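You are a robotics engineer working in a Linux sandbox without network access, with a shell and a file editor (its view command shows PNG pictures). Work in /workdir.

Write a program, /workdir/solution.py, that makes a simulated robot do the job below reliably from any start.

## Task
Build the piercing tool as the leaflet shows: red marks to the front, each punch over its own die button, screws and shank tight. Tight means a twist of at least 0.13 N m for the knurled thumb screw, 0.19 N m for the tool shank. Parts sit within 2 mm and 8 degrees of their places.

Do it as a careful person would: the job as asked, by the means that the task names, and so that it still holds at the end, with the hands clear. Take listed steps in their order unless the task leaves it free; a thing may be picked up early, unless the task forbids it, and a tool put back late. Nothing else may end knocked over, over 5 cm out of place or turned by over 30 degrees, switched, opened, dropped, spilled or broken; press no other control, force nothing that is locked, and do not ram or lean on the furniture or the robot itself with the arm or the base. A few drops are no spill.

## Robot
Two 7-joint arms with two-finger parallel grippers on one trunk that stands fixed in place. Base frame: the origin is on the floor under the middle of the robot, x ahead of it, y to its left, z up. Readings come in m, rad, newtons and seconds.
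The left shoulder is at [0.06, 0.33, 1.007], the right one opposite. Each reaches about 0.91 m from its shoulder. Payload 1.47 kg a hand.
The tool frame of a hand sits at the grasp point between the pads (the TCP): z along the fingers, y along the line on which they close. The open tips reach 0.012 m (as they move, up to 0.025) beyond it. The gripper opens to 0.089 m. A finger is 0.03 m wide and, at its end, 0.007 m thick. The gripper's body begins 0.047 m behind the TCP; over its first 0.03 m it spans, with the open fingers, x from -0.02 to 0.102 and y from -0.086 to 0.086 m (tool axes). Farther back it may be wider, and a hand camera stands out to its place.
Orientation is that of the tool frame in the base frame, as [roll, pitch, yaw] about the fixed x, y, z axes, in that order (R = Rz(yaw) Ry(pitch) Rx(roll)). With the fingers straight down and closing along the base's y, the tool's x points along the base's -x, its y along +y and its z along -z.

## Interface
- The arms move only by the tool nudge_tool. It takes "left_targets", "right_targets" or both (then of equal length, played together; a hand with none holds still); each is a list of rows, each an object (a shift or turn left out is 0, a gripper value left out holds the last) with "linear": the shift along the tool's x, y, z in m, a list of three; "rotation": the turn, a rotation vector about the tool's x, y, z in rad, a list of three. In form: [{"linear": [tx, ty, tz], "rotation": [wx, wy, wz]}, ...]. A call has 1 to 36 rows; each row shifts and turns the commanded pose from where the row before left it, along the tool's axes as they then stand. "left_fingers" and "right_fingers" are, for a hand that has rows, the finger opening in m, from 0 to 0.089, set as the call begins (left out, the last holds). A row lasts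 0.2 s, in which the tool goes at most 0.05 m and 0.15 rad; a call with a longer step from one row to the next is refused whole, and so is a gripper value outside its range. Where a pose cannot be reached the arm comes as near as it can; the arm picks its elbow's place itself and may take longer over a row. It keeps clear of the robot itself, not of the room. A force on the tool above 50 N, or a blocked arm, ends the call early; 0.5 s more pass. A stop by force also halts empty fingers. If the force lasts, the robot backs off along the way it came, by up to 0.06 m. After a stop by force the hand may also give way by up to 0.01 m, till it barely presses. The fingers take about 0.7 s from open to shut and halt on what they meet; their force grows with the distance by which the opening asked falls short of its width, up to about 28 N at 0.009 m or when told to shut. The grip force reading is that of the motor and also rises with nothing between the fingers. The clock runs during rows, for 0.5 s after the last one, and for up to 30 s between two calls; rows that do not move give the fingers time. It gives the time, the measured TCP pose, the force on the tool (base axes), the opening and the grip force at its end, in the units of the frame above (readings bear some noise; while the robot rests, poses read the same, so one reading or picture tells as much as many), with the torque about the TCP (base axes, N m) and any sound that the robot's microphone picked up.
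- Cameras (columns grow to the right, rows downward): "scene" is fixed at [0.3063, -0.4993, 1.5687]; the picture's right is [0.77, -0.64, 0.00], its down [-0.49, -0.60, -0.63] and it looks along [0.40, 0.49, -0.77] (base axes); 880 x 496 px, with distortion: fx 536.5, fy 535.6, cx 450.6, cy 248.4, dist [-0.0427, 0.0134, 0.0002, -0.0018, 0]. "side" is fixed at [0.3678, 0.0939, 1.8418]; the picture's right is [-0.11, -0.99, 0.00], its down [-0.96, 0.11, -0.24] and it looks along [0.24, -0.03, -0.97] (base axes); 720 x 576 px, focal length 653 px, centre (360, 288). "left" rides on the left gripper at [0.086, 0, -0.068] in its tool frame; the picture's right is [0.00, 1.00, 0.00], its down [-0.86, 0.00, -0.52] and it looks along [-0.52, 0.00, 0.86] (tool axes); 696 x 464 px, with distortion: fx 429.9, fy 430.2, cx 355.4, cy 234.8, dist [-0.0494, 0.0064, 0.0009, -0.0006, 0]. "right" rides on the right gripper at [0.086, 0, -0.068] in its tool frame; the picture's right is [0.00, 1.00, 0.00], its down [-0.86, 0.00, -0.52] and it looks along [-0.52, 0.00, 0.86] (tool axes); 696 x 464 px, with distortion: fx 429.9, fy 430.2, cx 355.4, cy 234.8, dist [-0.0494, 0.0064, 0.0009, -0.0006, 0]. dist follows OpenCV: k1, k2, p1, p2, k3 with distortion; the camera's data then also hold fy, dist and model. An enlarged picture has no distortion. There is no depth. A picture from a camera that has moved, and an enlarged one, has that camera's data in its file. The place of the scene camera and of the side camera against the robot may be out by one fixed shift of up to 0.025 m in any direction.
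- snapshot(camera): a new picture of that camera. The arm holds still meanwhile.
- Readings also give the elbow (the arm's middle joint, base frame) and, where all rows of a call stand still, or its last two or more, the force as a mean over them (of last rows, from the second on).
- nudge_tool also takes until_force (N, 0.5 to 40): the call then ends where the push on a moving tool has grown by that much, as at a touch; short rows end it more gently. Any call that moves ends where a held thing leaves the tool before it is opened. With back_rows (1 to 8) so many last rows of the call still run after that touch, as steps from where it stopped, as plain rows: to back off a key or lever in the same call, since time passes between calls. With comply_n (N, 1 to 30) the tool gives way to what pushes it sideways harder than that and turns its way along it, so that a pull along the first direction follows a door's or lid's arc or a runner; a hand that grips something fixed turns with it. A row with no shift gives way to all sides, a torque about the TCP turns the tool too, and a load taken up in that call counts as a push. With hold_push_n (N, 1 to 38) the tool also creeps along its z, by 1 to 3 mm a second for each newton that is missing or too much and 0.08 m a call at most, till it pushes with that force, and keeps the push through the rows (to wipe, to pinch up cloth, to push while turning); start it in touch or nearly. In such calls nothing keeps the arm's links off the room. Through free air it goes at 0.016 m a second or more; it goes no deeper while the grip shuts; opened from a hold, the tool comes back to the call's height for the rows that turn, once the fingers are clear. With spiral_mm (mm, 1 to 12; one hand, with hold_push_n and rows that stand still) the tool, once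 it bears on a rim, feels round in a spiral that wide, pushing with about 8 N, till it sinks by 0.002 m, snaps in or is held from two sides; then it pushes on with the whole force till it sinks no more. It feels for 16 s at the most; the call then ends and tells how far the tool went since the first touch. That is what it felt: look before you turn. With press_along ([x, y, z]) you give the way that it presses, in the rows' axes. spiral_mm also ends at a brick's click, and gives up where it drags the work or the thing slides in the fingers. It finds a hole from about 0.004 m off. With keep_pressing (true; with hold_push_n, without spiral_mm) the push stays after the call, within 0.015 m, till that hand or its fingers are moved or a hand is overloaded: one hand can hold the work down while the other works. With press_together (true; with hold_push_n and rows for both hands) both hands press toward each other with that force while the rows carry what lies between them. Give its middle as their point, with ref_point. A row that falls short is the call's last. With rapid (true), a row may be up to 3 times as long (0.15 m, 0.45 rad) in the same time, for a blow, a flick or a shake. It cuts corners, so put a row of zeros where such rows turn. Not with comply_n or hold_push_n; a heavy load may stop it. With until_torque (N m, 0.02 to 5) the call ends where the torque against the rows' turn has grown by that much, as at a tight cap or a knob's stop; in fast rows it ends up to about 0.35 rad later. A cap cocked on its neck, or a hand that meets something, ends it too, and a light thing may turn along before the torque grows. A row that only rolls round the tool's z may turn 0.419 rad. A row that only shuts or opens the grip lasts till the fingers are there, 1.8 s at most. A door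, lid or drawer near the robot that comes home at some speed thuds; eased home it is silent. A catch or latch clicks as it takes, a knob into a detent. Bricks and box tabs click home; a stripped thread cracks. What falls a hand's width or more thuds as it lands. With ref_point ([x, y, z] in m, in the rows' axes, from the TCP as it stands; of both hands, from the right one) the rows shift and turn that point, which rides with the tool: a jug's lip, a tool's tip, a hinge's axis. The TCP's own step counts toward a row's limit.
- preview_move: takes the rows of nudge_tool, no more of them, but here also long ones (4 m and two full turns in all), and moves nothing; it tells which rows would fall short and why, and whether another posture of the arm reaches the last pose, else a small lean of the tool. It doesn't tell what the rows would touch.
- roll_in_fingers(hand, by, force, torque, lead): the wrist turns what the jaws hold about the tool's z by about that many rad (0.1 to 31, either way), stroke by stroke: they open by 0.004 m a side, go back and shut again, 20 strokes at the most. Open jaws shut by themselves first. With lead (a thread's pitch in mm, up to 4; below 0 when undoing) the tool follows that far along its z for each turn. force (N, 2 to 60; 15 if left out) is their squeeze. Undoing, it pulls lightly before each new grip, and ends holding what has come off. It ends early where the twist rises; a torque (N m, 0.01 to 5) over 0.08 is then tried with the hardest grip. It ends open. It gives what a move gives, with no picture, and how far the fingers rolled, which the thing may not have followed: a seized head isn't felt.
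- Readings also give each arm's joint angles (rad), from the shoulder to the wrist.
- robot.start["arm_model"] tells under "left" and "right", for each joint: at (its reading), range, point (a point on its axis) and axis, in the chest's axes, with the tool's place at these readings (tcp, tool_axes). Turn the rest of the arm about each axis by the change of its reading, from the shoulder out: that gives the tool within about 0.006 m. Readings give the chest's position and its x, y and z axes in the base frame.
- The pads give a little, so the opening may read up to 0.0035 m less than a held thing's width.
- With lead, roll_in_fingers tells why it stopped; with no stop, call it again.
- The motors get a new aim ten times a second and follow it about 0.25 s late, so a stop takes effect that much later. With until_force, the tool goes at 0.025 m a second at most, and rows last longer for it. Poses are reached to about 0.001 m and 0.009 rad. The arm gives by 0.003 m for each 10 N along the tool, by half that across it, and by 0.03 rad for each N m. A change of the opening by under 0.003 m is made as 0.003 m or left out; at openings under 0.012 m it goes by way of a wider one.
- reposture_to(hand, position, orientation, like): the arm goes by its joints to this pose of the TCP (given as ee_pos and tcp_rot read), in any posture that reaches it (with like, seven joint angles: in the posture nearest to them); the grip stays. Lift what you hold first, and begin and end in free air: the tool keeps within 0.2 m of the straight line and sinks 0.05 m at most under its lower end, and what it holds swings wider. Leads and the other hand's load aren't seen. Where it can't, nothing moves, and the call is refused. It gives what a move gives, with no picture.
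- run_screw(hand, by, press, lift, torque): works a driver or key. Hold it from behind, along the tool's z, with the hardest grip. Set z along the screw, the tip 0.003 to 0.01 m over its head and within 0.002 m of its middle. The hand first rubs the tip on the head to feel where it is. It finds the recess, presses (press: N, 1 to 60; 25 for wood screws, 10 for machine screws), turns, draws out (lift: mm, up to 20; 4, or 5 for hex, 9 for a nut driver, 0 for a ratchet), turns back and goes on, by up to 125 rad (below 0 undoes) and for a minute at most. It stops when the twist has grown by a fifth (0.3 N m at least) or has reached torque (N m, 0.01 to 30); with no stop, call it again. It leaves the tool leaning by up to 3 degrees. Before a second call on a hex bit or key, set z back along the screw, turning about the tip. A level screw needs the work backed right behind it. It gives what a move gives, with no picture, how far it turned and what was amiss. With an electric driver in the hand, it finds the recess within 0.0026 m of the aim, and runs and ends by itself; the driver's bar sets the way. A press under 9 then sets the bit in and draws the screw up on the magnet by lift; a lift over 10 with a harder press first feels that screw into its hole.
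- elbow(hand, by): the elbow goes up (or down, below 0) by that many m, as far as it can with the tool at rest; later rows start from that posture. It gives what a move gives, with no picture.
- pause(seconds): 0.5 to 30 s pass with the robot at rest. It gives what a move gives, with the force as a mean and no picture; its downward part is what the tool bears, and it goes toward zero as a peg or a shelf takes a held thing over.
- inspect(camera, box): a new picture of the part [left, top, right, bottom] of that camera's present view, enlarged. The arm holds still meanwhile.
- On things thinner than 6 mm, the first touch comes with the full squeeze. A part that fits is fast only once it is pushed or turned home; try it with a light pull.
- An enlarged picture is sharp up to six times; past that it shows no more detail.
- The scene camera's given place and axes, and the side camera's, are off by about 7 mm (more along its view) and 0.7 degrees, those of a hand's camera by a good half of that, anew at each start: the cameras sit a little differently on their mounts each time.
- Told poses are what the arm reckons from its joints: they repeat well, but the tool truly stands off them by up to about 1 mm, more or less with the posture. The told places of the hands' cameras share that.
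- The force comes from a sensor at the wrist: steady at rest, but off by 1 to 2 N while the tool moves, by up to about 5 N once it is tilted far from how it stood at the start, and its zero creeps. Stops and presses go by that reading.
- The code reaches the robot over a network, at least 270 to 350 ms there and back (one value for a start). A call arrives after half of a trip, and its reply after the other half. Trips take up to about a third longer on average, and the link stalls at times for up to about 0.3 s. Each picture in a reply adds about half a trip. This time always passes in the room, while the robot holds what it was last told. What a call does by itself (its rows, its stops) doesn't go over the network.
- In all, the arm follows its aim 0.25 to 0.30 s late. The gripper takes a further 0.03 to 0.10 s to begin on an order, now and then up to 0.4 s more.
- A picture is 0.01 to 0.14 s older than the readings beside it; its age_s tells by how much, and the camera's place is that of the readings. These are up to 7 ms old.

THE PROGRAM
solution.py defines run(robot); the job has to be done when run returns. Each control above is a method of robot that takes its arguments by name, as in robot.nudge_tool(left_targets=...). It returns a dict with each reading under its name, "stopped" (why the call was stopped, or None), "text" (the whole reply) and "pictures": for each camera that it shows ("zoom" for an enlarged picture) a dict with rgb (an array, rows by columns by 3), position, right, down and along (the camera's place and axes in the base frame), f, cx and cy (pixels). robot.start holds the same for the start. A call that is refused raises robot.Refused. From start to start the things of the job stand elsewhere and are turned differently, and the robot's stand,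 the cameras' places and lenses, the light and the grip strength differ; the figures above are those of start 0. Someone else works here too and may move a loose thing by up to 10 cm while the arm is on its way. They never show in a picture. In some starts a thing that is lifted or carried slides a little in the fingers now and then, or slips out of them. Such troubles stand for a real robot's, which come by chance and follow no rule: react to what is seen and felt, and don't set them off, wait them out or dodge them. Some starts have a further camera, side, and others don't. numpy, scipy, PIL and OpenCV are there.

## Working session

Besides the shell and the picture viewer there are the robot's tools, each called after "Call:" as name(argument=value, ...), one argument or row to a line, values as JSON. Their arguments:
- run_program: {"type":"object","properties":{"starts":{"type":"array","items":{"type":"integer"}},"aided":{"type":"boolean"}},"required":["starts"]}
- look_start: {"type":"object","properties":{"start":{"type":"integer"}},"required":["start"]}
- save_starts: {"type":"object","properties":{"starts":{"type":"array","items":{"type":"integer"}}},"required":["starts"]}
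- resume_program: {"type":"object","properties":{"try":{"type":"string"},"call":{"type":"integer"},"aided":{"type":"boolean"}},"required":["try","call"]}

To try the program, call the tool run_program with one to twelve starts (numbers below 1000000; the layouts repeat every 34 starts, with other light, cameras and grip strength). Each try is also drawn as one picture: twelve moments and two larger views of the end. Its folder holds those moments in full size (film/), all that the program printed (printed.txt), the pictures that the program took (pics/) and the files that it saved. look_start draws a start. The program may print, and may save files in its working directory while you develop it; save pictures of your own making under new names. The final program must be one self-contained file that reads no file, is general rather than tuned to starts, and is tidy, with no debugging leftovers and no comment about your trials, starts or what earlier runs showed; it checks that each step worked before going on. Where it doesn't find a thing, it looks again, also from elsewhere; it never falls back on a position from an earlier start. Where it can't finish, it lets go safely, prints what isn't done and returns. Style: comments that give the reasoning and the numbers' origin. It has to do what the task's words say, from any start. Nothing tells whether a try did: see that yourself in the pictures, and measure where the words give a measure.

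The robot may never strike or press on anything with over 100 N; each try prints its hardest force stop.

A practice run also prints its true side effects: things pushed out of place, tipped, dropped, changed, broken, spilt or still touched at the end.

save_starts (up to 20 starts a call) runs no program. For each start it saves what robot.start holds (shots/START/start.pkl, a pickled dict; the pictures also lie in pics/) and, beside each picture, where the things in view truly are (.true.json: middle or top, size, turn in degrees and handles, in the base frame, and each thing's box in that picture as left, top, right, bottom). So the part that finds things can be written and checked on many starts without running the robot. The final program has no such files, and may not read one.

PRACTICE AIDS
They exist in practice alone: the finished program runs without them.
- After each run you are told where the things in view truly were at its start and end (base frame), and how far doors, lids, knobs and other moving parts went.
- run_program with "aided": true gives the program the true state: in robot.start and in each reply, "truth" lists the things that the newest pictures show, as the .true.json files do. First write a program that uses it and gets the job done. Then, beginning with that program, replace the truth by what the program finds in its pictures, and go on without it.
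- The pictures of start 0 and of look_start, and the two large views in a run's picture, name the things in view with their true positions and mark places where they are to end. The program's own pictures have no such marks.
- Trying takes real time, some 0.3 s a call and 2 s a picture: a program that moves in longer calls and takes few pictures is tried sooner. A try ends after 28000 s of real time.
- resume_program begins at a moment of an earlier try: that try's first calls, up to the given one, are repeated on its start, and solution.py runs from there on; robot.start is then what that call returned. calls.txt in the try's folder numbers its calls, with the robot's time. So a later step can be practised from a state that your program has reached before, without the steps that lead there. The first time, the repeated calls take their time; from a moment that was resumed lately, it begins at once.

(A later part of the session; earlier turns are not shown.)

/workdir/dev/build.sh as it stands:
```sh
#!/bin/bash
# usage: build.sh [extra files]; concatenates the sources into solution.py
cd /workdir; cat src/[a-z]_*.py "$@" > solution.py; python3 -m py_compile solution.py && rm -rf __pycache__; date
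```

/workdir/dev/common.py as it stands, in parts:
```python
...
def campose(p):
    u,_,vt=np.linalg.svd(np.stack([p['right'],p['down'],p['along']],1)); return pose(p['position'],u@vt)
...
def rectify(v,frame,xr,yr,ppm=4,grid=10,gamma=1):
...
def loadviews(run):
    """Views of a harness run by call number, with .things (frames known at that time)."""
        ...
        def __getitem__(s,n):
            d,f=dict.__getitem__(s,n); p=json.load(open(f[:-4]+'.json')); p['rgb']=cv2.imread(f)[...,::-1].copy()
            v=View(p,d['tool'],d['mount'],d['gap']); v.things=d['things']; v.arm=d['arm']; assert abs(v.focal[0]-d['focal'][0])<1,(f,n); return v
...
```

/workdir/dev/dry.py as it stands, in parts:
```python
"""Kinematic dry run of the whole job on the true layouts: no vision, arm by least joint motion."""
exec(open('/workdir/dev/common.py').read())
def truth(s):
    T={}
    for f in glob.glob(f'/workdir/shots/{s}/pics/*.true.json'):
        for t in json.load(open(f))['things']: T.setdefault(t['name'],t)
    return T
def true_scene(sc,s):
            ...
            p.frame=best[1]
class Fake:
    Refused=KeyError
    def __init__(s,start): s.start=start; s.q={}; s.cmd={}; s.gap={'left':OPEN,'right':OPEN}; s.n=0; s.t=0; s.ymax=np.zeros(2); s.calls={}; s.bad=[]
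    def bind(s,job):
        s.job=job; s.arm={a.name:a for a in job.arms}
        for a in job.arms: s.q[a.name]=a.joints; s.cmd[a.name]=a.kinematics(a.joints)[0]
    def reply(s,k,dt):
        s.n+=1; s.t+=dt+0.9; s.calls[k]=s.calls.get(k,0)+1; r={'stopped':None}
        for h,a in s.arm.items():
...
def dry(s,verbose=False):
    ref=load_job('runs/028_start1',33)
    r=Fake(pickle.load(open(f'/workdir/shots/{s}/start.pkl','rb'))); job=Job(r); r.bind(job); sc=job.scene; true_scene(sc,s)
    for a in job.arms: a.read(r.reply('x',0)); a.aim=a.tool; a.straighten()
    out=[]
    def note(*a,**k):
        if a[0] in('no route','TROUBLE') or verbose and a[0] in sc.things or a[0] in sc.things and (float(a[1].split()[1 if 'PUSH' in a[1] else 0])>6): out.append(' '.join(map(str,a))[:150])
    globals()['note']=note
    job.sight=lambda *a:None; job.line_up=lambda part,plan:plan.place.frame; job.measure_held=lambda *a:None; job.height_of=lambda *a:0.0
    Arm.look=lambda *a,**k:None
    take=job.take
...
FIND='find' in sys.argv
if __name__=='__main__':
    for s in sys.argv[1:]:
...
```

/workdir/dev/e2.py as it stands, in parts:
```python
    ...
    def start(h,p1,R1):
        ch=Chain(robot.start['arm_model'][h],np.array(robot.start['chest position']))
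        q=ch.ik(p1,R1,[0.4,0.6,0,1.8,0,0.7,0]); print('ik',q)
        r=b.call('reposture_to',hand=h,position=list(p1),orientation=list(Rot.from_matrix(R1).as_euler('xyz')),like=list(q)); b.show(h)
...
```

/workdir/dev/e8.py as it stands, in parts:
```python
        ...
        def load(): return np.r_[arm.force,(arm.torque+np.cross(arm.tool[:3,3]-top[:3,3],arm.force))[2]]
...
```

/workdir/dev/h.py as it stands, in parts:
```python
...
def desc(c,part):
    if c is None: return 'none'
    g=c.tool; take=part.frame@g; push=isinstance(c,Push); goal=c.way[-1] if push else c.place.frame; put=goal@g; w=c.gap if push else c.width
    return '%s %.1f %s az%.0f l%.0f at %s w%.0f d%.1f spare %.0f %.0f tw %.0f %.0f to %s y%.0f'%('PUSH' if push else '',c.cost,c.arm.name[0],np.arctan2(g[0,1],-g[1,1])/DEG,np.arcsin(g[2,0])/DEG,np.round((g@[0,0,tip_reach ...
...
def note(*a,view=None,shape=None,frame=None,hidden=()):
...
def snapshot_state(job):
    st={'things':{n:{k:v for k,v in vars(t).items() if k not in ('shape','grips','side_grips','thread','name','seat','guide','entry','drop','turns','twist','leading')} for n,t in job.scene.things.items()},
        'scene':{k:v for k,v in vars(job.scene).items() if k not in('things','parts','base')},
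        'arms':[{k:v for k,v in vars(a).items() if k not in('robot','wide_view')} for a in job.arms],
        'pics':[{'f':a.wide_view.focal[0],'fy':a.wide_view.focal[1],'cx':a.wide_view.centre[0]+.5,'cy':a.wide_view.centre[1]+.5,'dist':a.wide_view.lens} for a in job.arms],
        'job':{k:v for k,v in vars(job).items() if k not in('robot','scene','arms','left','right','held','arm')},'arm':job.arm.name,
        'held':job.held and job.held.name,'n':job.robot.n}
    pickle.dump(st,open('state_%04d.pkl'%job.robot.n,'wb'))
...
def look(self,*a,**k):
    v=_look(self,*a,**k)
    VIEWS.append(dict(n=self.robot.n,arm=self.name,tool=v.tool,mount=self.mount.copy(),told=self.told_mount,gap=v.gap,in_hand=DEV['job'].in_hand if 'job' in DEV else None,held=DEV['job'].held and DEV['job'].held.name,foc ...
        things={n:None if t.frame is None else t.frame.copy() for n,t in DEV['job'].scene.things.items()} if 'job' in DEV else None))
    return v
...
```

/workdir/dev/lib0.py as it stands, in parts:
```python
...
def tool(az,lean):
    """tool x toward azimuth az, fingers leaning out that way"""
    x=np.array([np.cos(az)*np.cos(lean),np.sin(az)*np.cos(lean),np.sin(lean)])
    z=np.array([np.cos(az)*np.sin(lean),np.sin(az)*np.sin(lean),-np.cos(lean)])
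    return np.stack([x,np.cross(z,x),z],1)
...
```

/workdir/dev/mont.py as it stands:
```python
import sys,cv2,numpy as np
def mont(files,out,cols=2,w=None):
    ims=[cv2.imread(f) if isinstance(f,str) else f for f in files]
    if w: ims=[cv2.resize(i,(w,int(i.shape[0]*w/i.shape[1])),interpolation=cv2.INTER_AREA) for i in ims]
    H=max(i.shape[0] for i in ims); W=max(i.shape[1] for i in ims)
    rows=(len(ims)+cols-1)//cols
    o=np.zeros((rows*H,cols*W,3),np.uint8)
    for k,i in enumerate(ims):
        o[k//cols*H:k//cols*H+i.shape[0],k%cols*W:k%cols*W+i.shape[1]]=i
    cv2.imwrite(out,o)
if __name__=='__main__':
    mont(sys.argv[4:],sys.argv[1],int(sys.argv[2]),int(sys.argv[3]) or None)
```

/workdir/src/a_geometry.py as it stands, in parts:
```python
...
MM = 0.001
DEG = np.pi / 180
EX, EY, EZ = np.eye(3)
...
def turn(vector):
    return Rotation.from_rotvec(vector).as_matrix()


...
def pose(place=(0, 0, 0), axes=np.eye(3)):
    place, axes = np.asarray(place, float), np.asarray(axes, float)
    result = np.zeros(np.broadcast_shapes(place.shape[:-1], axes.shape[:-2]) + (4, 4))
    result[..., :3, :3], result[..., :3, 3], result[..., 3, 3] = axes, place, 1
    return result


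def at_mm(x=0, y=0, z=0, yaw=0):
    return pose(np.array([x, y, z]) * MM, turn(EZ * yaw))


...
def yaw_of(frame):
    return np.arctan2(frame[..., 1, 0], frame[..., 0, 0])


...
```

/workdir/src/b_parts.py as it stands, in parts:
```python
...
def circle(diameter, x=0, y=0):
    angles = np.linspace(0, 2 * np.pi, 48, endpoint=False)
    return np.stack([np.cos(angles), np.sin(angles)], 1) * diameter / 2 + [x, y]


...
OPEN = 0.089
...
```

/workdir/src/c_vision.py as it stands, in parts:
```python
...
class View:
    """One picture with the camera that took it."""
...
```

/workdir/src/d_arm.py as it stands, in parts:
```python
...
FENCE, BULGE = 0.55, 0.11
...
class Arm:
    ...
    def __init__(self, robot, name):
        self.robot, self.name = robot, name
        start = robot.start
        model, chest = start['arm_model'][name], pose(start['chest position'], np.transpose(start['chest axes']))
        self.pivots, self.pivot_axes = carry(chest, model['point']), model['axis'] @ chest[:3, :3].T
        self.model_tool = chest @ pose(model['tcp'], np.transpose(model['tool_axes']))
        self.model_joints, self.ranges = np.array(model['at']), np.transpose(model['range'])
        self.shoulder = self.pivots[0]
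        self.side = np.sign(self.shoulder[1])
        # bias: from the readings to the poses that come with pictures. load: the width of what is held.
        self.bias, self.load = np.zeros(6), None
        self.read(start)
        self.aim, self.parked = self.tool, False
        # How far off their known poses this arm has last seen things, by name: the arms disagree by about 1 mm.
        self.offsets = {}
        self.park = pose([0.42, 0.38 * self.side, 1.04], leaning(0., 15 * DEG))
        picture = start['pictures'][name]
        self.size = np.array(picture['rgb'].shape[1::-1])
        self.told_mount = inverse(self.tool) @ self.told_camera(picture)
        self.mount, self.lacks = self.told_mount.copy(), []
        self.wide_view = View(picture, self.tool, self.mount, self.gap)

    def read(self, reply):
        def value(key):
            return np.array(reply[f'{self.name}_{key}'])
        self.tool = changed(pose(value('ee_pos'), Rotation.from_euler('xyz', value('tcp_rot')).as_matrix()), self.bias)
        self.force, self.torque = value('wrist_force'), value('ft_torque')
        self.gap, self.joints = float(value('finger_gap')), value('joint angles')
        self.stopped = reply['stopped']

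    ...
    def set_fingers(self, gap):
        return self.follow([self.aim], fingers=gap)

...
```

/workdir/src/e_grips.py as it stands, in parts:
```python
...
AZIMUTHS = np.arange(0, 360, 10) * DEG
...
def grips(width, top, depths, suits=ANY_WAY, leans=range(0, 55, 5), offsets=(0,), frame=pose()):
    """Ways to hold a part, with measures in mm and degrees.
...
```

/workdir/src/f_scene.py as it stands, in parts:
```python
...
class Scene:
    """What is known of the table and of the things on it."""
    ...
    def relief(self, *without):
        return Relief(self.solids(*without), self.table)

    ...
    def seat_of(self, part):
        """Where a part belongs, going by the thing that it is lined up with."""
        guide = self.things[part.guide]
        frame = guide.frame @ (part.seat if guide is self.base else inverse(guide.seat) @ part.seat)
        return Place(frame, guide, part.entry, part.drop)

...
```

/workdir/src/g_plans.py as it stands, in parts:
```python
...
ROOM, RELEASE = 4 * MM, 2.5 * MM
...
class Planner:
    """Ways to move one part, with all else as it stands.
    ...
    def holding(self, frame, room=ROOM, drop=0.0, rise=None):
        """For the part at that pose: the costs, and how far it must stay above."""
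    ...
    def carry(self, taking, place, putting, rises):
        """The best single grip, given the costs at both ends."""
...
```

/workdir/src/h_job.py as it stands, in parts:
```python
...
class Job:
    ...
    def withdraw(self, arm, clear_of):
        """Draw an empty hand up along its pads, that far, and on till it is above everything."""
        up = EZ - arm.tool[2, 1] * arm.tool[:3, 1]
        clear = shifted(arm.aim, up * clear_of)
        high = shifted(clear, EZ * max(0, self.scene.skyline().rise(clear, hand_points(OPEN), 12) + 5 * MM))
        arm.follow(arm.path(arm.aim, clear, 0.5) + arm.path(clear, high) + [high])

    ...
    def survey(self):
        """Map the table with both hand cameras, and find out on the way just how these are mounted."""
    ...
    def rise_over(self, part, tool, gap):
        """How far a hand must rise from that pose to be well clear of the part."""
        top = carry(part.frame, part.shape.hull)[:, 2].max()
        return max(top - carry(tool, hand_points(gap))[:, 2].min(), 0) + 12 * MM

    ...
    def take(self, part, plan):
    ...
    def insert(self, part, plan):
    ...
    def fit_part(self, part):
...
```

```bash
cd /workdir; ls runs/028_start3/n0227* runs/028_start3/n0302* runs/028_start3/n0353* runs/028_start3/n0375* runs/028_start1/n0160*; sed -n 102,114p runs/028_start3/log.txt;  sed -n 71,83p runs/028_start1/log.txt; python3 dev/mont.py v/b1.jpg 3 500 runs/028_start3/n0227_placed.jpg runs/028_start3/n0302_placed.jpg runs/028_start3/n0353_placed.jpg runs/028_start3/n0375_placed.jpg runs/028_start1/n0160_placed.jpg $(ls runs/028_start1/n015*held* | tail -1)
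```

```text
runs/028_start1/n0160_placed.jpg
runs/028_start3/n0227_placed.jpg
runs/028_start3/n0302_placed.jpg
runs/028_start3/n0353_placed.jpg
runs/028_start3/n0375_placed.jpg
209 round die button  4.1 r az130 l40 at [-5  6 16] w17 d8.3 spare 322 103 tw -25 -14 to [711  73 767] y0
212 seen [-0.83 -0.24 -0.15] [ 0.01 -0.   -0.09] 0.9
215 seen [-0.08 -0.23 -0.05] [ 0.03  0.01 -0.  ] 0.82
216 down [-0.21 -0.47 -0.14] [0.05 0.06 0.01] [0.4 0.8 0.2] None
217 shut [0.5 0.8 0.2] 0.018
220 held [-0.2   0.03 -0.32] [ 0.07  0.09 -0.  ] 0.74
220 guide [-0.3   0.71 -0.08] [ 0.   -0.   -0.09] 0.74
223 held [-0.2   0.15  0.02] [0.24 0.21 0.01] 0.73
223 guide [-0.74  0.61  0.02] [ 0.   -0.   -0.09] 0.74
223 miss [ 0.08  0.29 16.59] [0.52 0.19 0.02]
224 went to [0.45 0.29 8.05] [0.44 0.24 0.06] [ 0.7  0.7 -0.2] None
227 placed [-0.21  0.27 -0.31] [-0.01 -0.01 -0.  ] 0.0 [np.float64(0.84), np.float64(0.42), np.float64(0.5), np.float64(0.54)]
227 TROUBLE round die button it is not seen in its seat
140 round die button  4.3 r az130 l45 at [-5  6 17] w17 d8.3 spare 321 114 tw -40 -16 to [711  73 767] y-0
143 seen [-0.29  0.11 -0.11] [-0.    0.   -0.01] 0.92
146 seen [-0.07  0.12 -0.03] [-0.   -0.    0.01] 0.87
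147 down [-0.26  0.25 -0.77] [0.01 0.25 0.03] [ 1.  -0.2 -1. ] None
148 shut [ 0.7 -0.2 -0.6] 0.0179
151 held [-0.01 -0.03 -0.15] [-0.07 -0.05 -0.01] 0.75
151 guide [ 0.22  0.09 -0.09] [-0.   -0.    0.03] 0.65
156 held [-0.01 -0.   -0.06] [-0.02 -0.01 -0.01] 0.72
156 guide [ 0.26  0.09 -0.15] [-0.   -0.    0.03] 0.8
156 miss [-0.02  0.08 16.  ] [0.06 0.14 0.01]
157 went to [ 0.31 -0.27  8.15] [ 0.04  0.1  -0.04] [ 0.9  0.3 -1.2] None
160 placed [0.02 0.22 7.83] [-0.01  0.   -0.05] 0.8 [np.float64(0.48), np.float64(0.61), np.float64(0.69), np.float64(0.62)]
160 TROUBLE round die button it is not seen in its seat
```

View /workdir/v/b1.jpg

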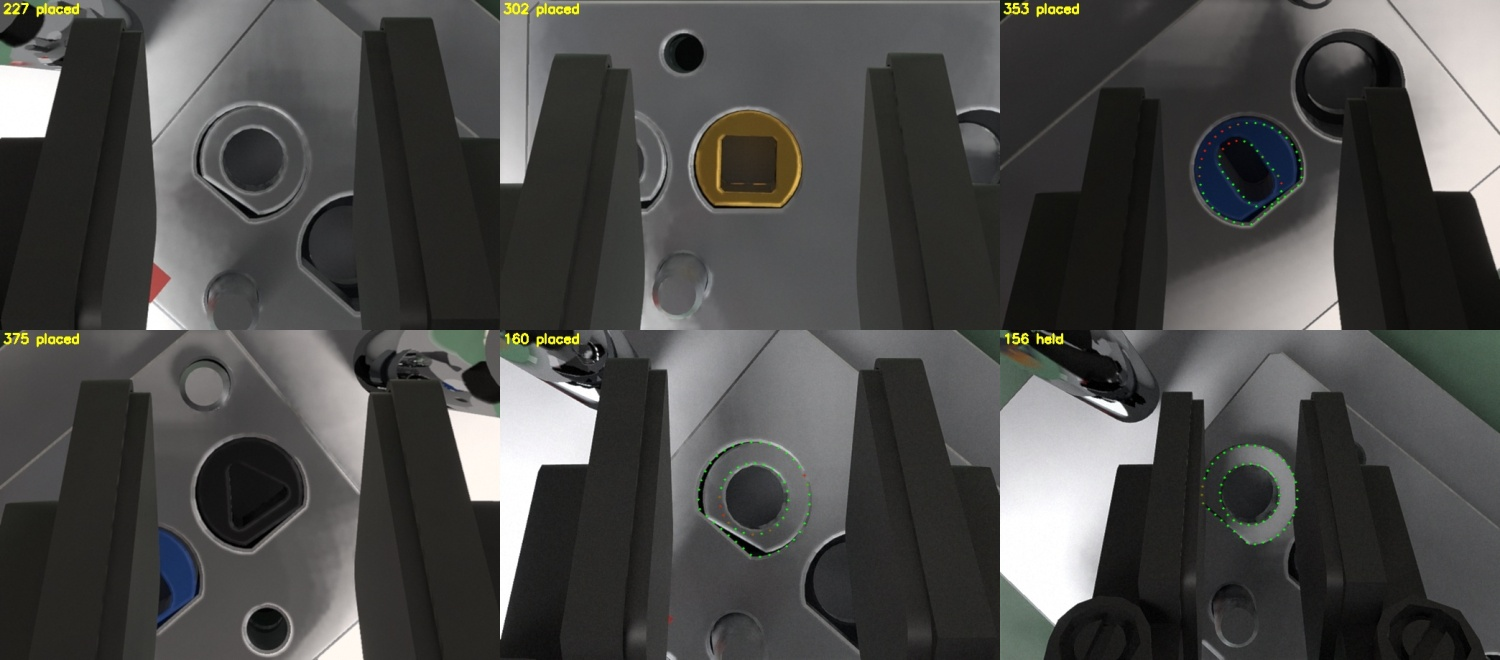

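```bash
cd /workdir; cat > dev/m25.py <<'E'
exec(open('/workdir/dev/common.py').read())
ims=[]
for run,ns,kind in (('runs/028_start1',(146,151,156,160),'round'),('runs/028_start3',(215,220,223,227),'round')):
    V=loadviews(run)
    for n in ns:
        v=V[n]; d=dict.__getitem__(V,n)[0]
        f=v.tool@d['in_hand'] if d['held'] else v.things[kind+' die button']
        im=rectify(v,f@at_mm(z=13),(-12,12),(-12,12),ppm=16,grid=7)
        cv2.putText(im,'%d %.1f'%(n,yaw_of(f)/DEG),(4,40),0,0.7,(0,255,255),2); ims.append(im)
cv2.imwrite('v/b2.jpg',np.vstack([np.hstack(ims[:4]),np.hstack(ims[4:])]))
E
python3 dev/m25.py; cat /tmp/dry1.txt
```

```text
die plate: no hand can get at it
die plate: no hand can get at it
die plate: no hand can get at it
die plate: no hand can get at it
die plate: no hand can get at it
die plate: no hand can get at it
die plate: no hand can get at it
die plate: no hand can get at it
0 FAILED t 184 {'x': 2, 'reposture': 2, 'nudge': 80, 'elbow': 1} ymax [0.38 0.4 ] []
    packing plate  7.7 l az0 l15 at [23  0  2] w56 d2.7 spare 173 26 tw 101 69 to [711  30 761] y-0
    TROUBLE die plate no hand can get at it
    TROUBLE die plate no hand can get at it
    TROUBLE die plate no hand can get at it
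    TROUBLE die plate no hand can get at it
    TROUBLE die plate no hand can get at it
    TROUBLE die plate no hand can get at it
    TROUBLE die plate no hand can get at it
    TROUBLE die plate no hand can get at it
```

View /workdir/v/b2.jpg

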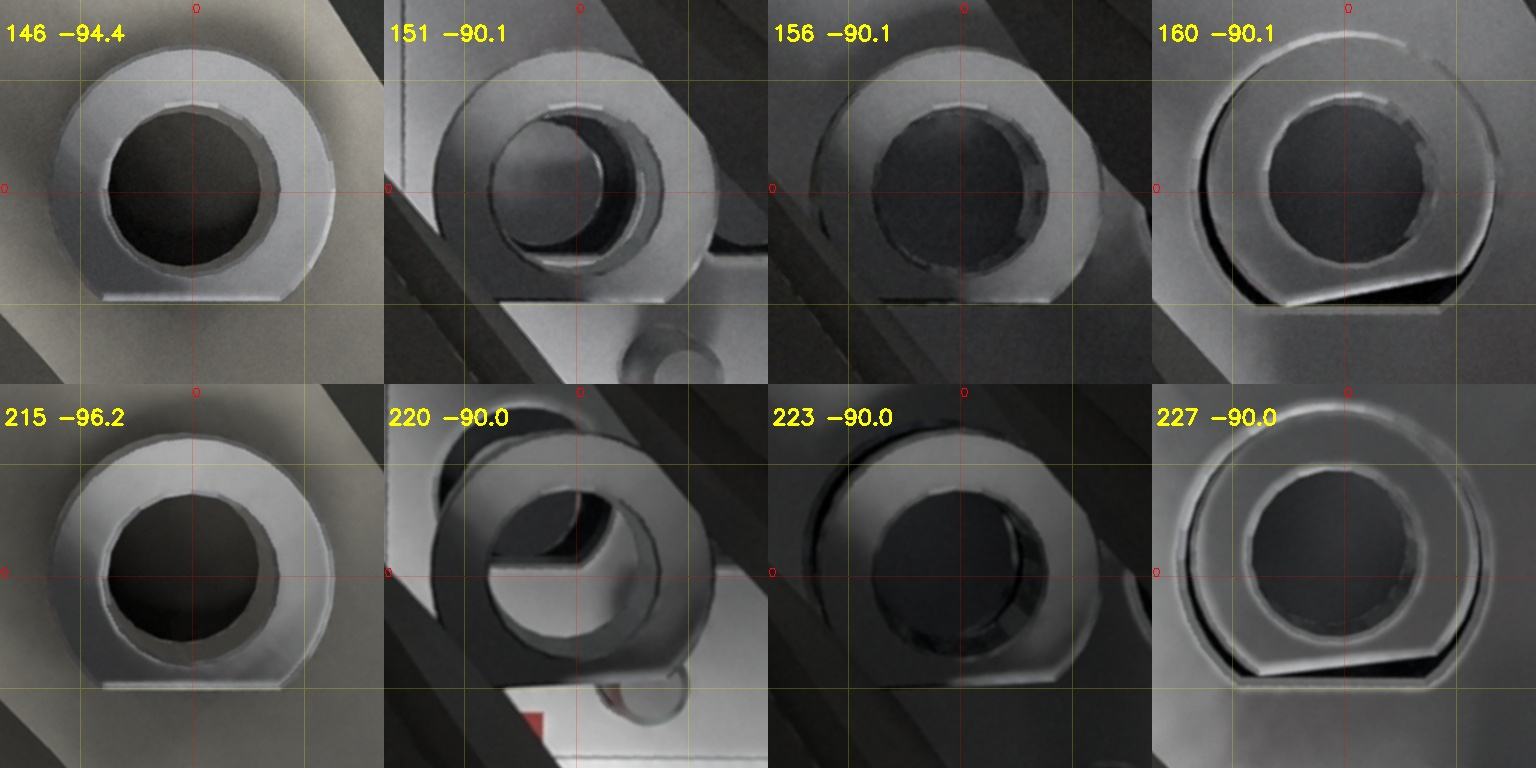

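```bash
cd /workdir; cat > dev/e9.py <<'E'
AZ={'round':(90,),'square':(50,),'oblong':(90,),'triangular':(90,)}
DEPTH=(7,5.5)
@guarded
def run(job):
    sc=job.scene; r=job.robot
    if sc.base.frame is None: job.survey()
    for part in sc.parts[:4]:
        if part.done: continue
        snapshot_state(job)
        if not job.fit_part(part): return
    snapshot_state(job)
    def tr(tag,part,arm,frame):
        v=arm.look(carry(frame,part.shape.hull),12*MM); t=r.truth.get(part.name,{})
        note(tag,part.name,'TRUE yaw',t.get('yaw'),t.get('tilt'),t.get('centre'),arm.force,arm.torque,view=v)
    def let_go(arm,frame):
        part,width=job.held,arm.load
        tr('before',part,arm,frame)
        arm.load,job.held,part.frame=None,None,frame
        arm.set_fingers(max(width+2*RELEASE,13*MM))
        tr('after',part,arm,frame)
        job.withdraw(arm,job.rise_over(part,arm.tool,width))
        tr('up',part,arm,frame)
    job.let_go=let_go
    for part in sc.parts[4:8]:
        kind=part.name.split()[0]
        part.grips=grips(17,13,DEPTH,np.isin(np.rint(AZIMUTHS/DEG),AZ[kind]))
        pl=Planner(job.arms,sc,part); seat=sc.seat_of(part)
        plan=pl.carry(pl.holding(part.frame)[0],seat,*pl.holding(seat.frame,RELEASE,seat.drop))
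        note(part.name,desc(plan,part))
        if np.isinf(plan.cost): continue
        job.take(part,plan); tr('taken',part,plan.arm,plan.arm.tool@job.in_hand); job.insert(part,plan); part.done=part.seated=True
        snapshot_state(job)
E
dev/build.sh dev/h.py dev/e9.py; cat /tmp/dry1.txt | grep -v "^die plate\|^[a-z ]*: no hand"
```

```text
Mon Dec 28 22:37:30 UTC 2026
0 FAILED t 184 {'x': 2, 'reposture': 2, 'nudge': 80, 'elbow': 1} ymax [0.38 0.4 ] []
    packing plate  7.7 l az0 l15 at [23  0  2] w56 d2.7 spare 173 26 tw 101 69 to [711  30 761] y-0
    TROUBLE die plate no hand can get at it
    TROUBLE die plate no hand can get at it
    TROUBLE die plate no hand can get at it
    TROUBLE die plate no hand can get at it
    TROUBLE die plate no hand can get at it
    TROUBLE die plate no hand can get at it
    TROUBLE die plate no hand can get at it
    TROUBLE die plate no hand can get at it
```

Call:
run_program(
  starts=[1],
  aided=true,
)

```text
start 1: the program ran to its end; ended at 305 s after 143 calls; force stops 0; side effects: none; picture: runs/030_start1/film.png
truly, at the start (base frame, m): packing plate middle [0.606, 0.338, 0.761], turned -82.0 degrees; die plate middle [0.716, 0.183, 0.751], turned -15.0 degrees; stripper plate middle [0.692, 0.391, 0.764], turned 72.0 degrees; punch holder middle [0.86, 0.43, 0.773], turned -91.0 degrees; backing plate middle [0.592, 0.109, 0.762], turned -79.0 degrees; round die button middle [0.585, -0.17, 0.77], turned -94.0 degrees; round punch middle [0.644, -0.174, 0.772], turned -94.0 degrees; square die button middle [0.581, -0.22, 0.77], turned -94.0 degrees; square punch middle [0.64, -0.224, 0.772], turned -94.0 degrees; oblong die button middle [0.577, -0.27, 0.77], turned -94.0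 degrees; oblong punch middle [0.636, -0.274, 0.772], turned -94.0 degrees; triangular die button middle [0.574, -0.319, 0.77], turned -94.0 degrees; triangular punch middle [0.633, -0.324, 0.772], turned -94.0 degrees; dowel pin middle [0.699, -0.178, 0.769], turned -94.0 degrees; die spring middle [0.758, -0.183, 0.792], turned -94.0 degrees; dowel pin middle [0.695, -0.228, 0.769], turned -94.0 degrees
truly, at the end (base frame, m): packing plate middle [0.711, 0.029, 0.765], turned -90.0 degrees; die plate middle [0.711, 0.03, 0.774], turned -90.0 degrees; stripper plate middle [0.692, 0.391, 0.764], turned 72.0 degrees; punch holder middle [0.86, 0.43, 0.773], turned -91.0 degrees; backing plate middle [0.592, 0.109, 0.762], turned -79.0 degrees; round die button middle [0.585, -0.17, 0.77], turned -94.0 degrees; round punch middle [0.644, -0.174, 0.772], turned -94.0 degrees; square die button middle [0.581, -0.22, 0.77], turned -94.0 degrees; square punch middle [0.64, -0.224, 0.772], turned -94.0 degrees; oblong die button middle [0.712, 0.01, 0.774], turned -90.0 degrees; oblong punch middle [0.636, -0.274, 0.772], turned -94.0 degrees; triangular die button middle [0.574, -0.319, 0.77], turned -94.0 degrees; triangular punch middle [0.633, -0.324, 0.772], turned -94.0 degrees; dowel pin middle [0.692, 0.061, 0.773], turned -89.0 degrees; die spring middle [0.758, -0.183, 0.792], turned -94.0 degrees; dowel pin middle [0.73, -0.019, 0.773], turned -79.0 degrees
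right dowel pin: it has moved in the fingers
Traceback (most recent call last):
  File "solution.py", line 1969, in run
    try: body(job)
         ~~~~^^^^^
  File "solution.py", line 2004, in run
    snapshot_state(job)
    ~~~~~~~~~~~~~~^^^^^
  File "solution.py", line 1947, in snapshot_state
    pickle.dump(st,open('state_%04d.pkl'%job.robot.n,'wb'))
    ~~~~~~~~~~~^^^^^^^^^^^^^^^^^^^^^^^^^^^^^^^^^^^^^^^^^^^^
AttributeError: Can't get local object 'run.<locals>.let_go'
```

```bash
cd /workdir; cat /tmp/dry1.txt | grep -v "^die plate\|^[a-z ]*: no hand" | uniq; grep "TRUE\|button\|TROUBLE\|route\|Error" runs/030_start1/log.txt
```

```text
0 FAILED t 184 {'x': 2, 'reposture': 2, 'nudge': 80, 'elbow': 1} ymax [0.38 0.4 ] []
    packing plate  7.7 l az0 l15 at [23  0  2] w56 d2.7 spare 173 26 tw 101 69 to [711  30 761] y-0
    TROUBLE die plate no hand can get at it
2 done t 969 {'x': 2, 'reposture': 2, 'nudge': 363, 'elbow': 11} ymax [0.43 0.41] []
    packing plate  6.3 l az0 l15 at [20  0  0] w56 d5.2 spare 190 27 tw 80 69 to [711  30 761] y-0
    stripper plate PUSH 13.6 l az90 l20 at [ 0 52  7] w80 d0.0 spare 44 61 tw -13 -58 to [744 356 757] y56
    punch holder  7.1 l az-90 l35 at [ 0 -3 23] w10 d0.0 spare 45 170 tw -29 70 to [686 240 739] y120
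4 FAILED t 102 {'x': 2, 'reposture': 2, 'nudge': 41} ymax [0.32 0.37] []
    TROUBLE left dowel pin no hand can get at it
5 FAILED t 678 {'x': 2, 'reposture': 2, 'nudge': 266, 'elbow': 4} ymax [0.44 0.41] []
    packing plate  6.9 l az0 l15 at [20  0  0] w56 d5.2 spare 183 27 tw 97 69 to [711  30 761] y-0
    die plate  6.5 l az0 l10 at [0 0 7] w56 d2.4 spare 97 25 tw 96 69 to [711  30 767] y-0
    TROUBLE punch holder no hand can get at it
6 done t 966 {'x': 2, 'reposture': 2, 'nudge': 354, 'elbow': 13} ymax [0.44 0.39] []
    packing plate  6.3 l az0 l15 at [20  0  0] w56 d5.2 spare 224 27 tw 76 69 to [711  30 761] y-0
    stripper plate  19.0 l az180 l45 at [ 4  0 14] w56 d0.0 spare 6 149 tw 80 -113 to [566 260 757] y0
7 done t 954 {'x': 2, 'reposture': 2, 'nudge': 354, 'elbow': 10} ymax [0.41 0.38] []
    packing plate  6.6 l az0 l15 at [20  0  0] w56 d5.2 spare 199 27 tw 91 69 to [711  30 761] y-0
    stripper plate  10.3 l az180 l15 at [-4  0  7] w56 d0.0 spare 54 201 tw 5 -99 to [576 310 757] y0
8 FAILED t 469 {'x': 2, 'reposture': 3, 'nudge': 209, 'elbow': 4} ymax [0.37 0.41] []
    packing plate  17.4 l az0 l0 at [12  0 -4] w56 d0.0 spare 226 227 tw 108 -64 to [546 410 757] y165
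    packing plate  6.2 l az0 l15 at [20  0  0] w56 d5.2 spare 250 27 tw -71 69 to [711  30 761] y-0
    die plate  12.6 l az180 l10 at [0 0 4] w56 d0.0 spare 152 214 tw -78 -2 to [616 310 739] y-90
    no route [ 2.39 -0.71 -2.08  2.39  0.26 -0.27 -1.08] [703.6  66.3 887.9] yaw 39.88 tilt 135.00
    stripper plate PUSH 193.3 l az-90 l40 at [ 0 29 16] w80 d0.0 spare 60 42 tw 10 9 to [910 406 739] y-180
    stripper plate PUSH 195.6 l az-90 l40 at [ 0 34 12] w80 d0.0 spare 46 28 tw 9 8 to [929 401 739] y-180
    stripper plate PUSH 199.5 l az-90 l50 at [ 0 32 14] w80 d0.0 spare 41 23 tw 12 10 to [948 395 739] y-180
    stripper plate PUSH 207.0 l az-90 l50 at [ 0 32 14] w80 d0.0 spare 23 5 tw 10 9 to [968 389 739] y-180
    TROUBLE stripper plate no hand can get at it
9 done t 957 {'x': 2, 'reposture': 2, 'nudge': 354, 'elbow': 9} ymax [0.42 0.41] []
    packing plate  6.5 l az180 l-20 at [5 0 1] w56 d5.3 spare 107 39 tw -77 -107 to [711  30 761] y-0
    die plate  9.6 l az0 l10 at [-6  0  7] w56 d2.4 spare 29 27 tw 99 69 to [711  30 767] y-0
    stripper plate PUSH 16.0 l az90 l50 at [ 0 57 14] w80 d0.0 spare 67 164 tw 10 12 to [718 285 756] y-5
10 FAILED t 377 {'x': 2, 'reposture': 3, 'nudge': 167, 'elbow': 8} ymax [0.44 0.44] []
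    packing plate PUSH 14.9 l az180 l10 at [77  0  5] w32 d0.0 spare 243 265 tw -79 -59 to [576 467 757] y-27
    no route [ 0.93 -0.22 -1.23  2.53 -0.76  0.2   0.57] [482.  419.8 879. ] yaw 12.03 tilt 125.00
    packing plate PUSH 15.0 l az180 l30 at [59  0 10] w32 d0.0 spare 295 353 tw -71 -11 to [591 478 757] y-68
    packing plate PUSH 14.9 l az180 l30 at [59  0 10] w32 d0.0 spare 353 318 tw -11 -37 to [609 487 757] y-52
    packing plate PUSH 17.1 l az180 l20 at [64  0  7] w32 d0.0 spare 291 272 tw -31 -31 to [628 494 757] y-52
    packing plate PUSH 21.8 l az180 l30 at [59  0 10] w32 d0.0 spare 299 279 tw -36 -35 to [647 502 757] y-52
    packing plate PUSH 24.1 l az180 l30 at [59  0 10] w32 d0.0 spare 279 231 tw -35 -56 to [661 515 757] y-36
    packing plate PUSH 24.5 l az180 l40 at [56  0 12] w32 d0.0 spare 248 87 tw -64 -98 to [675 530 757] y5
    packing plate PUSH 34.2 l az180 l50 at [57  0 14] w32 d0.0 spare 79 88 tw -101 -100 to [667 548 757] y5
    packing plate PUSH 152.4 l az180 l50 at [57  0 14] w32 d0.0 spare 88 97 tw -100 -99 to [660 567 757] y5
    packing plate PUSH 156.0 l az180 l50 at [57  0 14] w32 d0.0 spare 97 105 tw -99 -98 to [652 585 757] y5
    TROUBLE packing plate no hand can get at it
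11 FAILED t 442 {'x': 2, 'reposture': 2, 'nudge': 197, 'elbow': 12} ymax [0.41 0.43] []
    packing plate  12.0 l az0 l10 at [11  0  4] w56 d3.5 spare 163 22 tw 115 68 to [711  30 761] y-0
    stripper plate PUSH 172.2 l az90 l30 at [  0 -39  10] w80 d0.0 spare 87 49 tw -46 -67 to [803 454 748] y66
    stripper plate PUSH 173.6 l az90 l30 at [  0 -39  10] w80 d0.0 spare 49 46 tw -67 -65 to [806 474 748] y66
    stripper plate PUSH 175.1 l az90 l50 at [  0 -32  14] w80 d0.0 spare 68 44 tw -78 -84 to [808 494 748] y74
    stripper plate PUSH 176.8 l az90 l50 at [  0 -32  14] w80 d0.0 spare 44 43 tw -84 -83 to [808 514 748] y74
    stripper plate PUSH 183.5 l az90 l50 at [  0 -32  14] w80 d0.0 spare 43 20 tw -83 -88 to [807 534 748] y82
    TROUBLE stripper plate no hand can get at it
12 done t 1005 {'x': 2, 'reposture': 3, 'nudge': 375, 'elbow': 8} ymax [0.44 0.41] []
    packing plate  8.7 l az0 l10 at [11  0  4] w56 d3.5 spare 138 22 tw 107 68 to [711  30 761] y-0
    die plate  6.8 l az0 l10 at [-6  0  7] w56 d2.4 spare 51 28 tw 106 69 to [711  30 767] y-0
    stripper plate PUSH 13.7 l az90 l30 at [ 0 52 10] w80 d0.0 spare 67 95 tw 5 32 to [764 279 751] y-32
    stripper plate  10.6 l az0 l-10 at [0 0 4] w56 d0.0 spare 57 100 tw 109 -39 to [646 370 757] y135
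    punch holder  6.8 l az180 l35 at [-3  0 23] w10 d0.0 spare 32 258 tw 8 -42 to [646 360 757] y-60
    no route [ 2.98 -1.02 -2.26  1.19 -0.42  0.95 -0.86] [617.4 140.6 860.6] yaw 61.00 tilt 145.00
13 done t 1004 {'x': 2, 'reposture': 2, 'nudge': 374, 'elbow': 15} ymax [0.43 0.41] []
    packing plate  19.9 l az0 l0 at [ 6  0 -4] w56 d0.0 spare 175 189 tw 102 -65 to [586 420 757] y165
    packing plate  7.0 l az0 l20 at [28  0  6] w56 d3.5 spare 214 32 tw -73 71 to [711  30 761] y-0
    die plate  12.9 l az180 l15 at [0 0 5] w56 d0.0 spare 99 291 tw -85 -8 to [556 270 739] y-90
    stripper plate  17.2 l az180 l40 at [-8  0 13] w56 d0.0 spare 13 313 tw -94 -65 to [566 250 739] y-60
14 done t 956 {'x': 2, 'reposture': 2, 'nudge': 352, 'elbow': 16} ymax [0.44 0.41] []
    packing plate  10.9 l az0 l10 at [11  0  4] w56 d3.5 spare 200 21 tw 107 68 to [711  30 761] y-0
    die plate  6.1 l az0 l10 at [-6  0  7] w56 d2.4 spare 118 27 tw 97 69 to [711  30 767] y-0
    stripper plate  8.4 l az0 l10 at [6 0 4] w56 d0.2 spare 33 23 tw 103 68 to [711  30 780] y-0
    punch holder  6.5 l az-70 l20 at [ 0  0 19] w10 d0.0 spare 52 136 tw -26 50 to [696 190 739] y105
15 FAILED t 231 {'x': 2, 'reposture': 2, 'nudge': 102, 'elbow': 2} ymax [0.38 0.38] []
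    packing plate  6.3 l az180 l-20 at [5 0 1] w56 d5.3 spare 236 39 tw -81 -107 to [711  30 761] y-0
    die plate PUSH 176.4 l az-90 l50 at [ 0 30 18] w80 d0.0 spare 155 139 tw 33 31 to [815 194 743] y156
    die plate PUSH 178.3 l az-90 l30 at [ 0 40 10] w80 d0.0 spare 109 91 tw 19 -11 to [831 183 743] y176
    TROUBLE die plate no hand can get at it
16 done t 943 {'x': 2, 'reposture': 2, 'nudge': 352, 'elbow': 7} ymax [0.43 0.39] []
    packing plate  6.4 l az0 l15 at [20  0  0] w56 d5.2 spare 244 27 tw 83 69 to [711  30 761] y-0
    die plate  12.8 l az180 l10 at [-6  0  2] w56 d0.0 spare 155 247 tw -96 44 to [566 290 757] y-135
65 TROUBLE right dowel pin it has moved in the fingers
119 round die button  inf l az0 l0 at [0 0 6] w17 d0.0 spare -0 24 tw 51 68 to [711  73 767] y-0
119 square die button  inf l az0 l0 at [0 0 6] w17 d0.0 spare -33 15 tw 48 67 to [711  50 767] y-0
119 oblong die button  2.1 r az90 l40 at [ 0  8 16] w17 d8.3 spare 343 119 tw 22 43 to [711  10 767] y-0
129 taken oblong die button TRUE yaw -94.0 0 [0.577, -0.27, 0.795] [0.8 0.1 0.1] [-0.01  0.12 -0.01]
139 before oblong die button TRUE yaw -90.0 0 [0.712, 0.01, 0.783] [ 1.  -0.1  0.3] [0.   0.14 0.02]
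141 after oblong die button TRUE yaw -90.0 0 [0.712, 0.01, 0.774] [ 0.8 -0.2  0.3] [0.02 0.12 0.03]
143 up oblong die button TRUE yaw -90.0 0 [0.712, 0.01, 0.774] [1.3 0.3 0.2] [-0.05  0.17 -0.03]
AttributeError: Can't get local object 'run.<locals>.let_go'
```

```bash
cd /workdir; cat > dev/m26.py <<'E'
exec(open('/workdir/dev/dry.py').read().split("class Fake")[0])
def top(sc,title):
    rel=sc.relief(); h=rel.widened[0][150:850,300:1400]
    im=cv2.applyColorMap(np.clip((h-sc.table)/0.06*255,0,255).astype(np.uint8),cv2.COLORMAP_TURBO)[::-1,::-1].copy()
    P=lambda p:(int(1100-((p[1]+0.75)*1000-300)),int(700-((p[0]-0.25)*1000-150)))
    for p in sc.parts:
        if p.is_plate and p.frame is not None:
            cv2.putText(im,p.name[:4],P(p.middle),0,0.7,(255,255,255),2)
            if p.shape.mark is not None: cv2.circle(im,P(carry(p.frame,p.shape.mark[1])),6,(0,0,255),-1)
    cv2.line(im,P([0.4,FENCE]),P([1.1,FENCE]),(255,255,255),2); cv2.putText(im,title,(900,60),0,2,(255,255,255),3)
    return im
if __name__=='__main__':
    ims=[]
    for s in sys.argv[1:]:
        sc=Scene(); true_scene(sc,int(s)); ims.append(cv2.resize(top(sc,s),None,fx=0.5,fy=0.5,interpolation=cv2.INTER_AREA))
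    while len(ims)%3: ims.append(0*ims[0])
    cv2.imwrite('v/top.jpg',np.vstack([np.hstack(ims[i:i+3]) for i in range(0,len(ims),3)]))
E
python3 dev/m26.py 0 4 5 8 10 11 15 13 6; sed -n 28,40p runs/030_start1/log.txt
```

```text
76 packing plate  6.7 l az0 l20 at [28  0  6] w56 d3.5 spare 185 32 tw 90 71 to [711  30 761] y-0
79 seen [-0.07 -0.63  1.14] [-0.46  0.39  0.1 ] 0.92
82 seen [-0.27 -0.22 -0.4 ] [ 0.17  0.14 -0.04] 0.91
83 down [ 0.26 -0.37  0.63] [-0.06  0.05 -0.09] [ 0.2 -0.2  0.2] None
84 shut [-0.5  0.1  0.3] 0.0559
87 held [ 0.15 -0.19 -0.43] [-0.07 -0.22  0.14] 0.73
87 guide [0.49 0.16 0.64] [ 0.   -0.    0.03] 0.85
91 held [0.1  0.01 0.07] [-0.03 -0.23  0.16] 0.73
91 guide [0.31 0.31 0.45] [ 0. -0.  0.] 0.84
91 miss [ 0.22 -0.28 38.12] [-0.02 -0.16  0.34]
96 went to [ 0.7  -0.29  3.28] [-0.04  0.15 -0.09] [ 0.1  0.3 -2.2] None
99 placed [ 1.09  0.43 -0.33] [ 0.02  0.01 -0.28] 0.88 [np.float64(0.82), np.float64(0.83), np.float64(0.2), np.float64(0.2), np.float64(0.18)]
99 die plate  5.7 l az0 l10 at [-18   0   7] w56 d0.7 spare 113 32 tw 7 70 to [711  30 767] y-0
```

View /workdir/v/top.jpg

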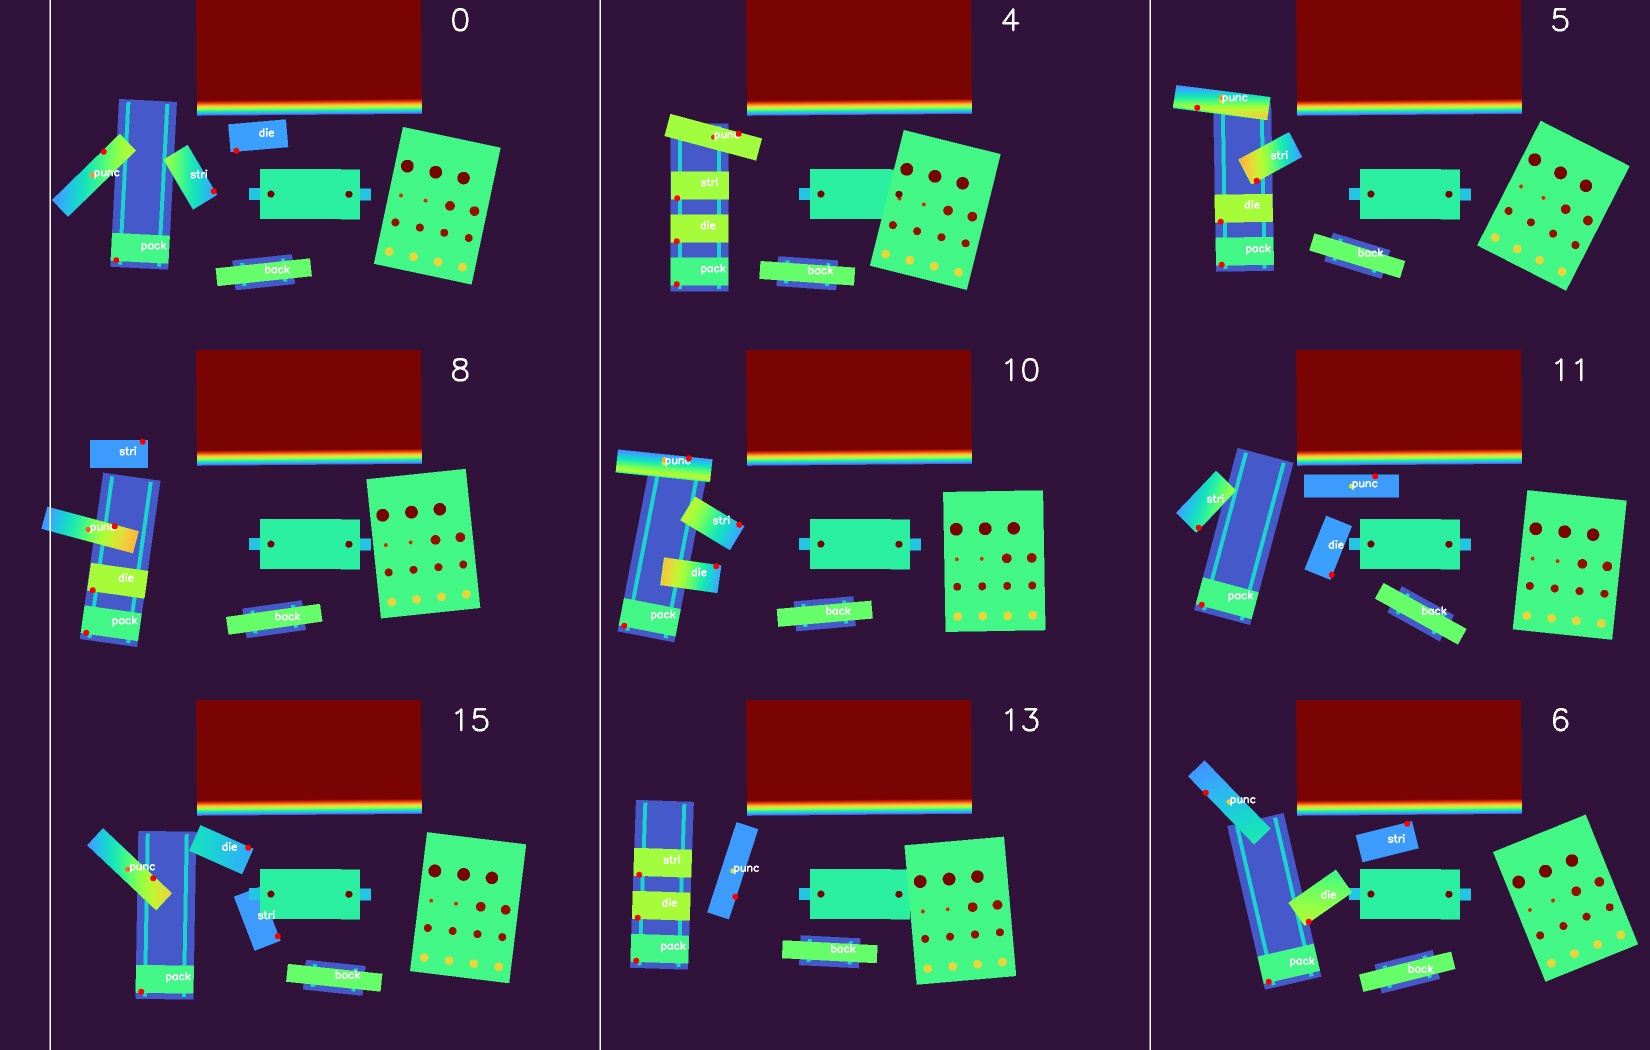

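```bash
cd /workdir; ls shots/4/pics shots/10/pics; cat > dev/m27.py <<'E'
exec(open('/workdir/dev/m26.py').read().split("if __name__")[0])
ims=[]
for s in sys.argv[1:]:
    st=pickle.load(open(f'/workdir/shots/{s}/start.pkl','rb')); cam='side' if 'side' in st['pictures'] else 'scene'; p=st['pictures'][cam]
    v=View(p,campose(p),pose(),OPEN)
    im=rectify(v,pose([0,0,0.75],turn(-EZ*np.pi/2)),(-700,500),(400,1100),ppm=0.5,grid=100,gamma=0.7)
    cv2.putText(im,s+' '+cam,(420,40),0,1,(0,255,255),2); ims.append(im)
while len(ims)%3: ims.append(0*ims[0])
cv2.imwrite('v/top.jpg',np.vstack([np.hstack(ims[i:i+3]) for i in range(0,len(ims),3)]))
E
python3 dev/m27.py 0 1 4 5 8 10 11 15 13
```

```text
shots/10/pics:
000_left.json
000_left.png
000_left.true.json
000_right.json
000_right.png
000_right.true.json
000_scene.json
000_scene.png
000_scene.true.json
000_side.json
000_side.png
000_side.true.json

shots/4/pics:
000_left.json
000_left.png
000_left.true.json
000_right.json
000_right.png
000_right.true.json
000_scene.json
000_scene.png
000_scene.true.json
000_side.json
000_side.png
000_side.true.json
```

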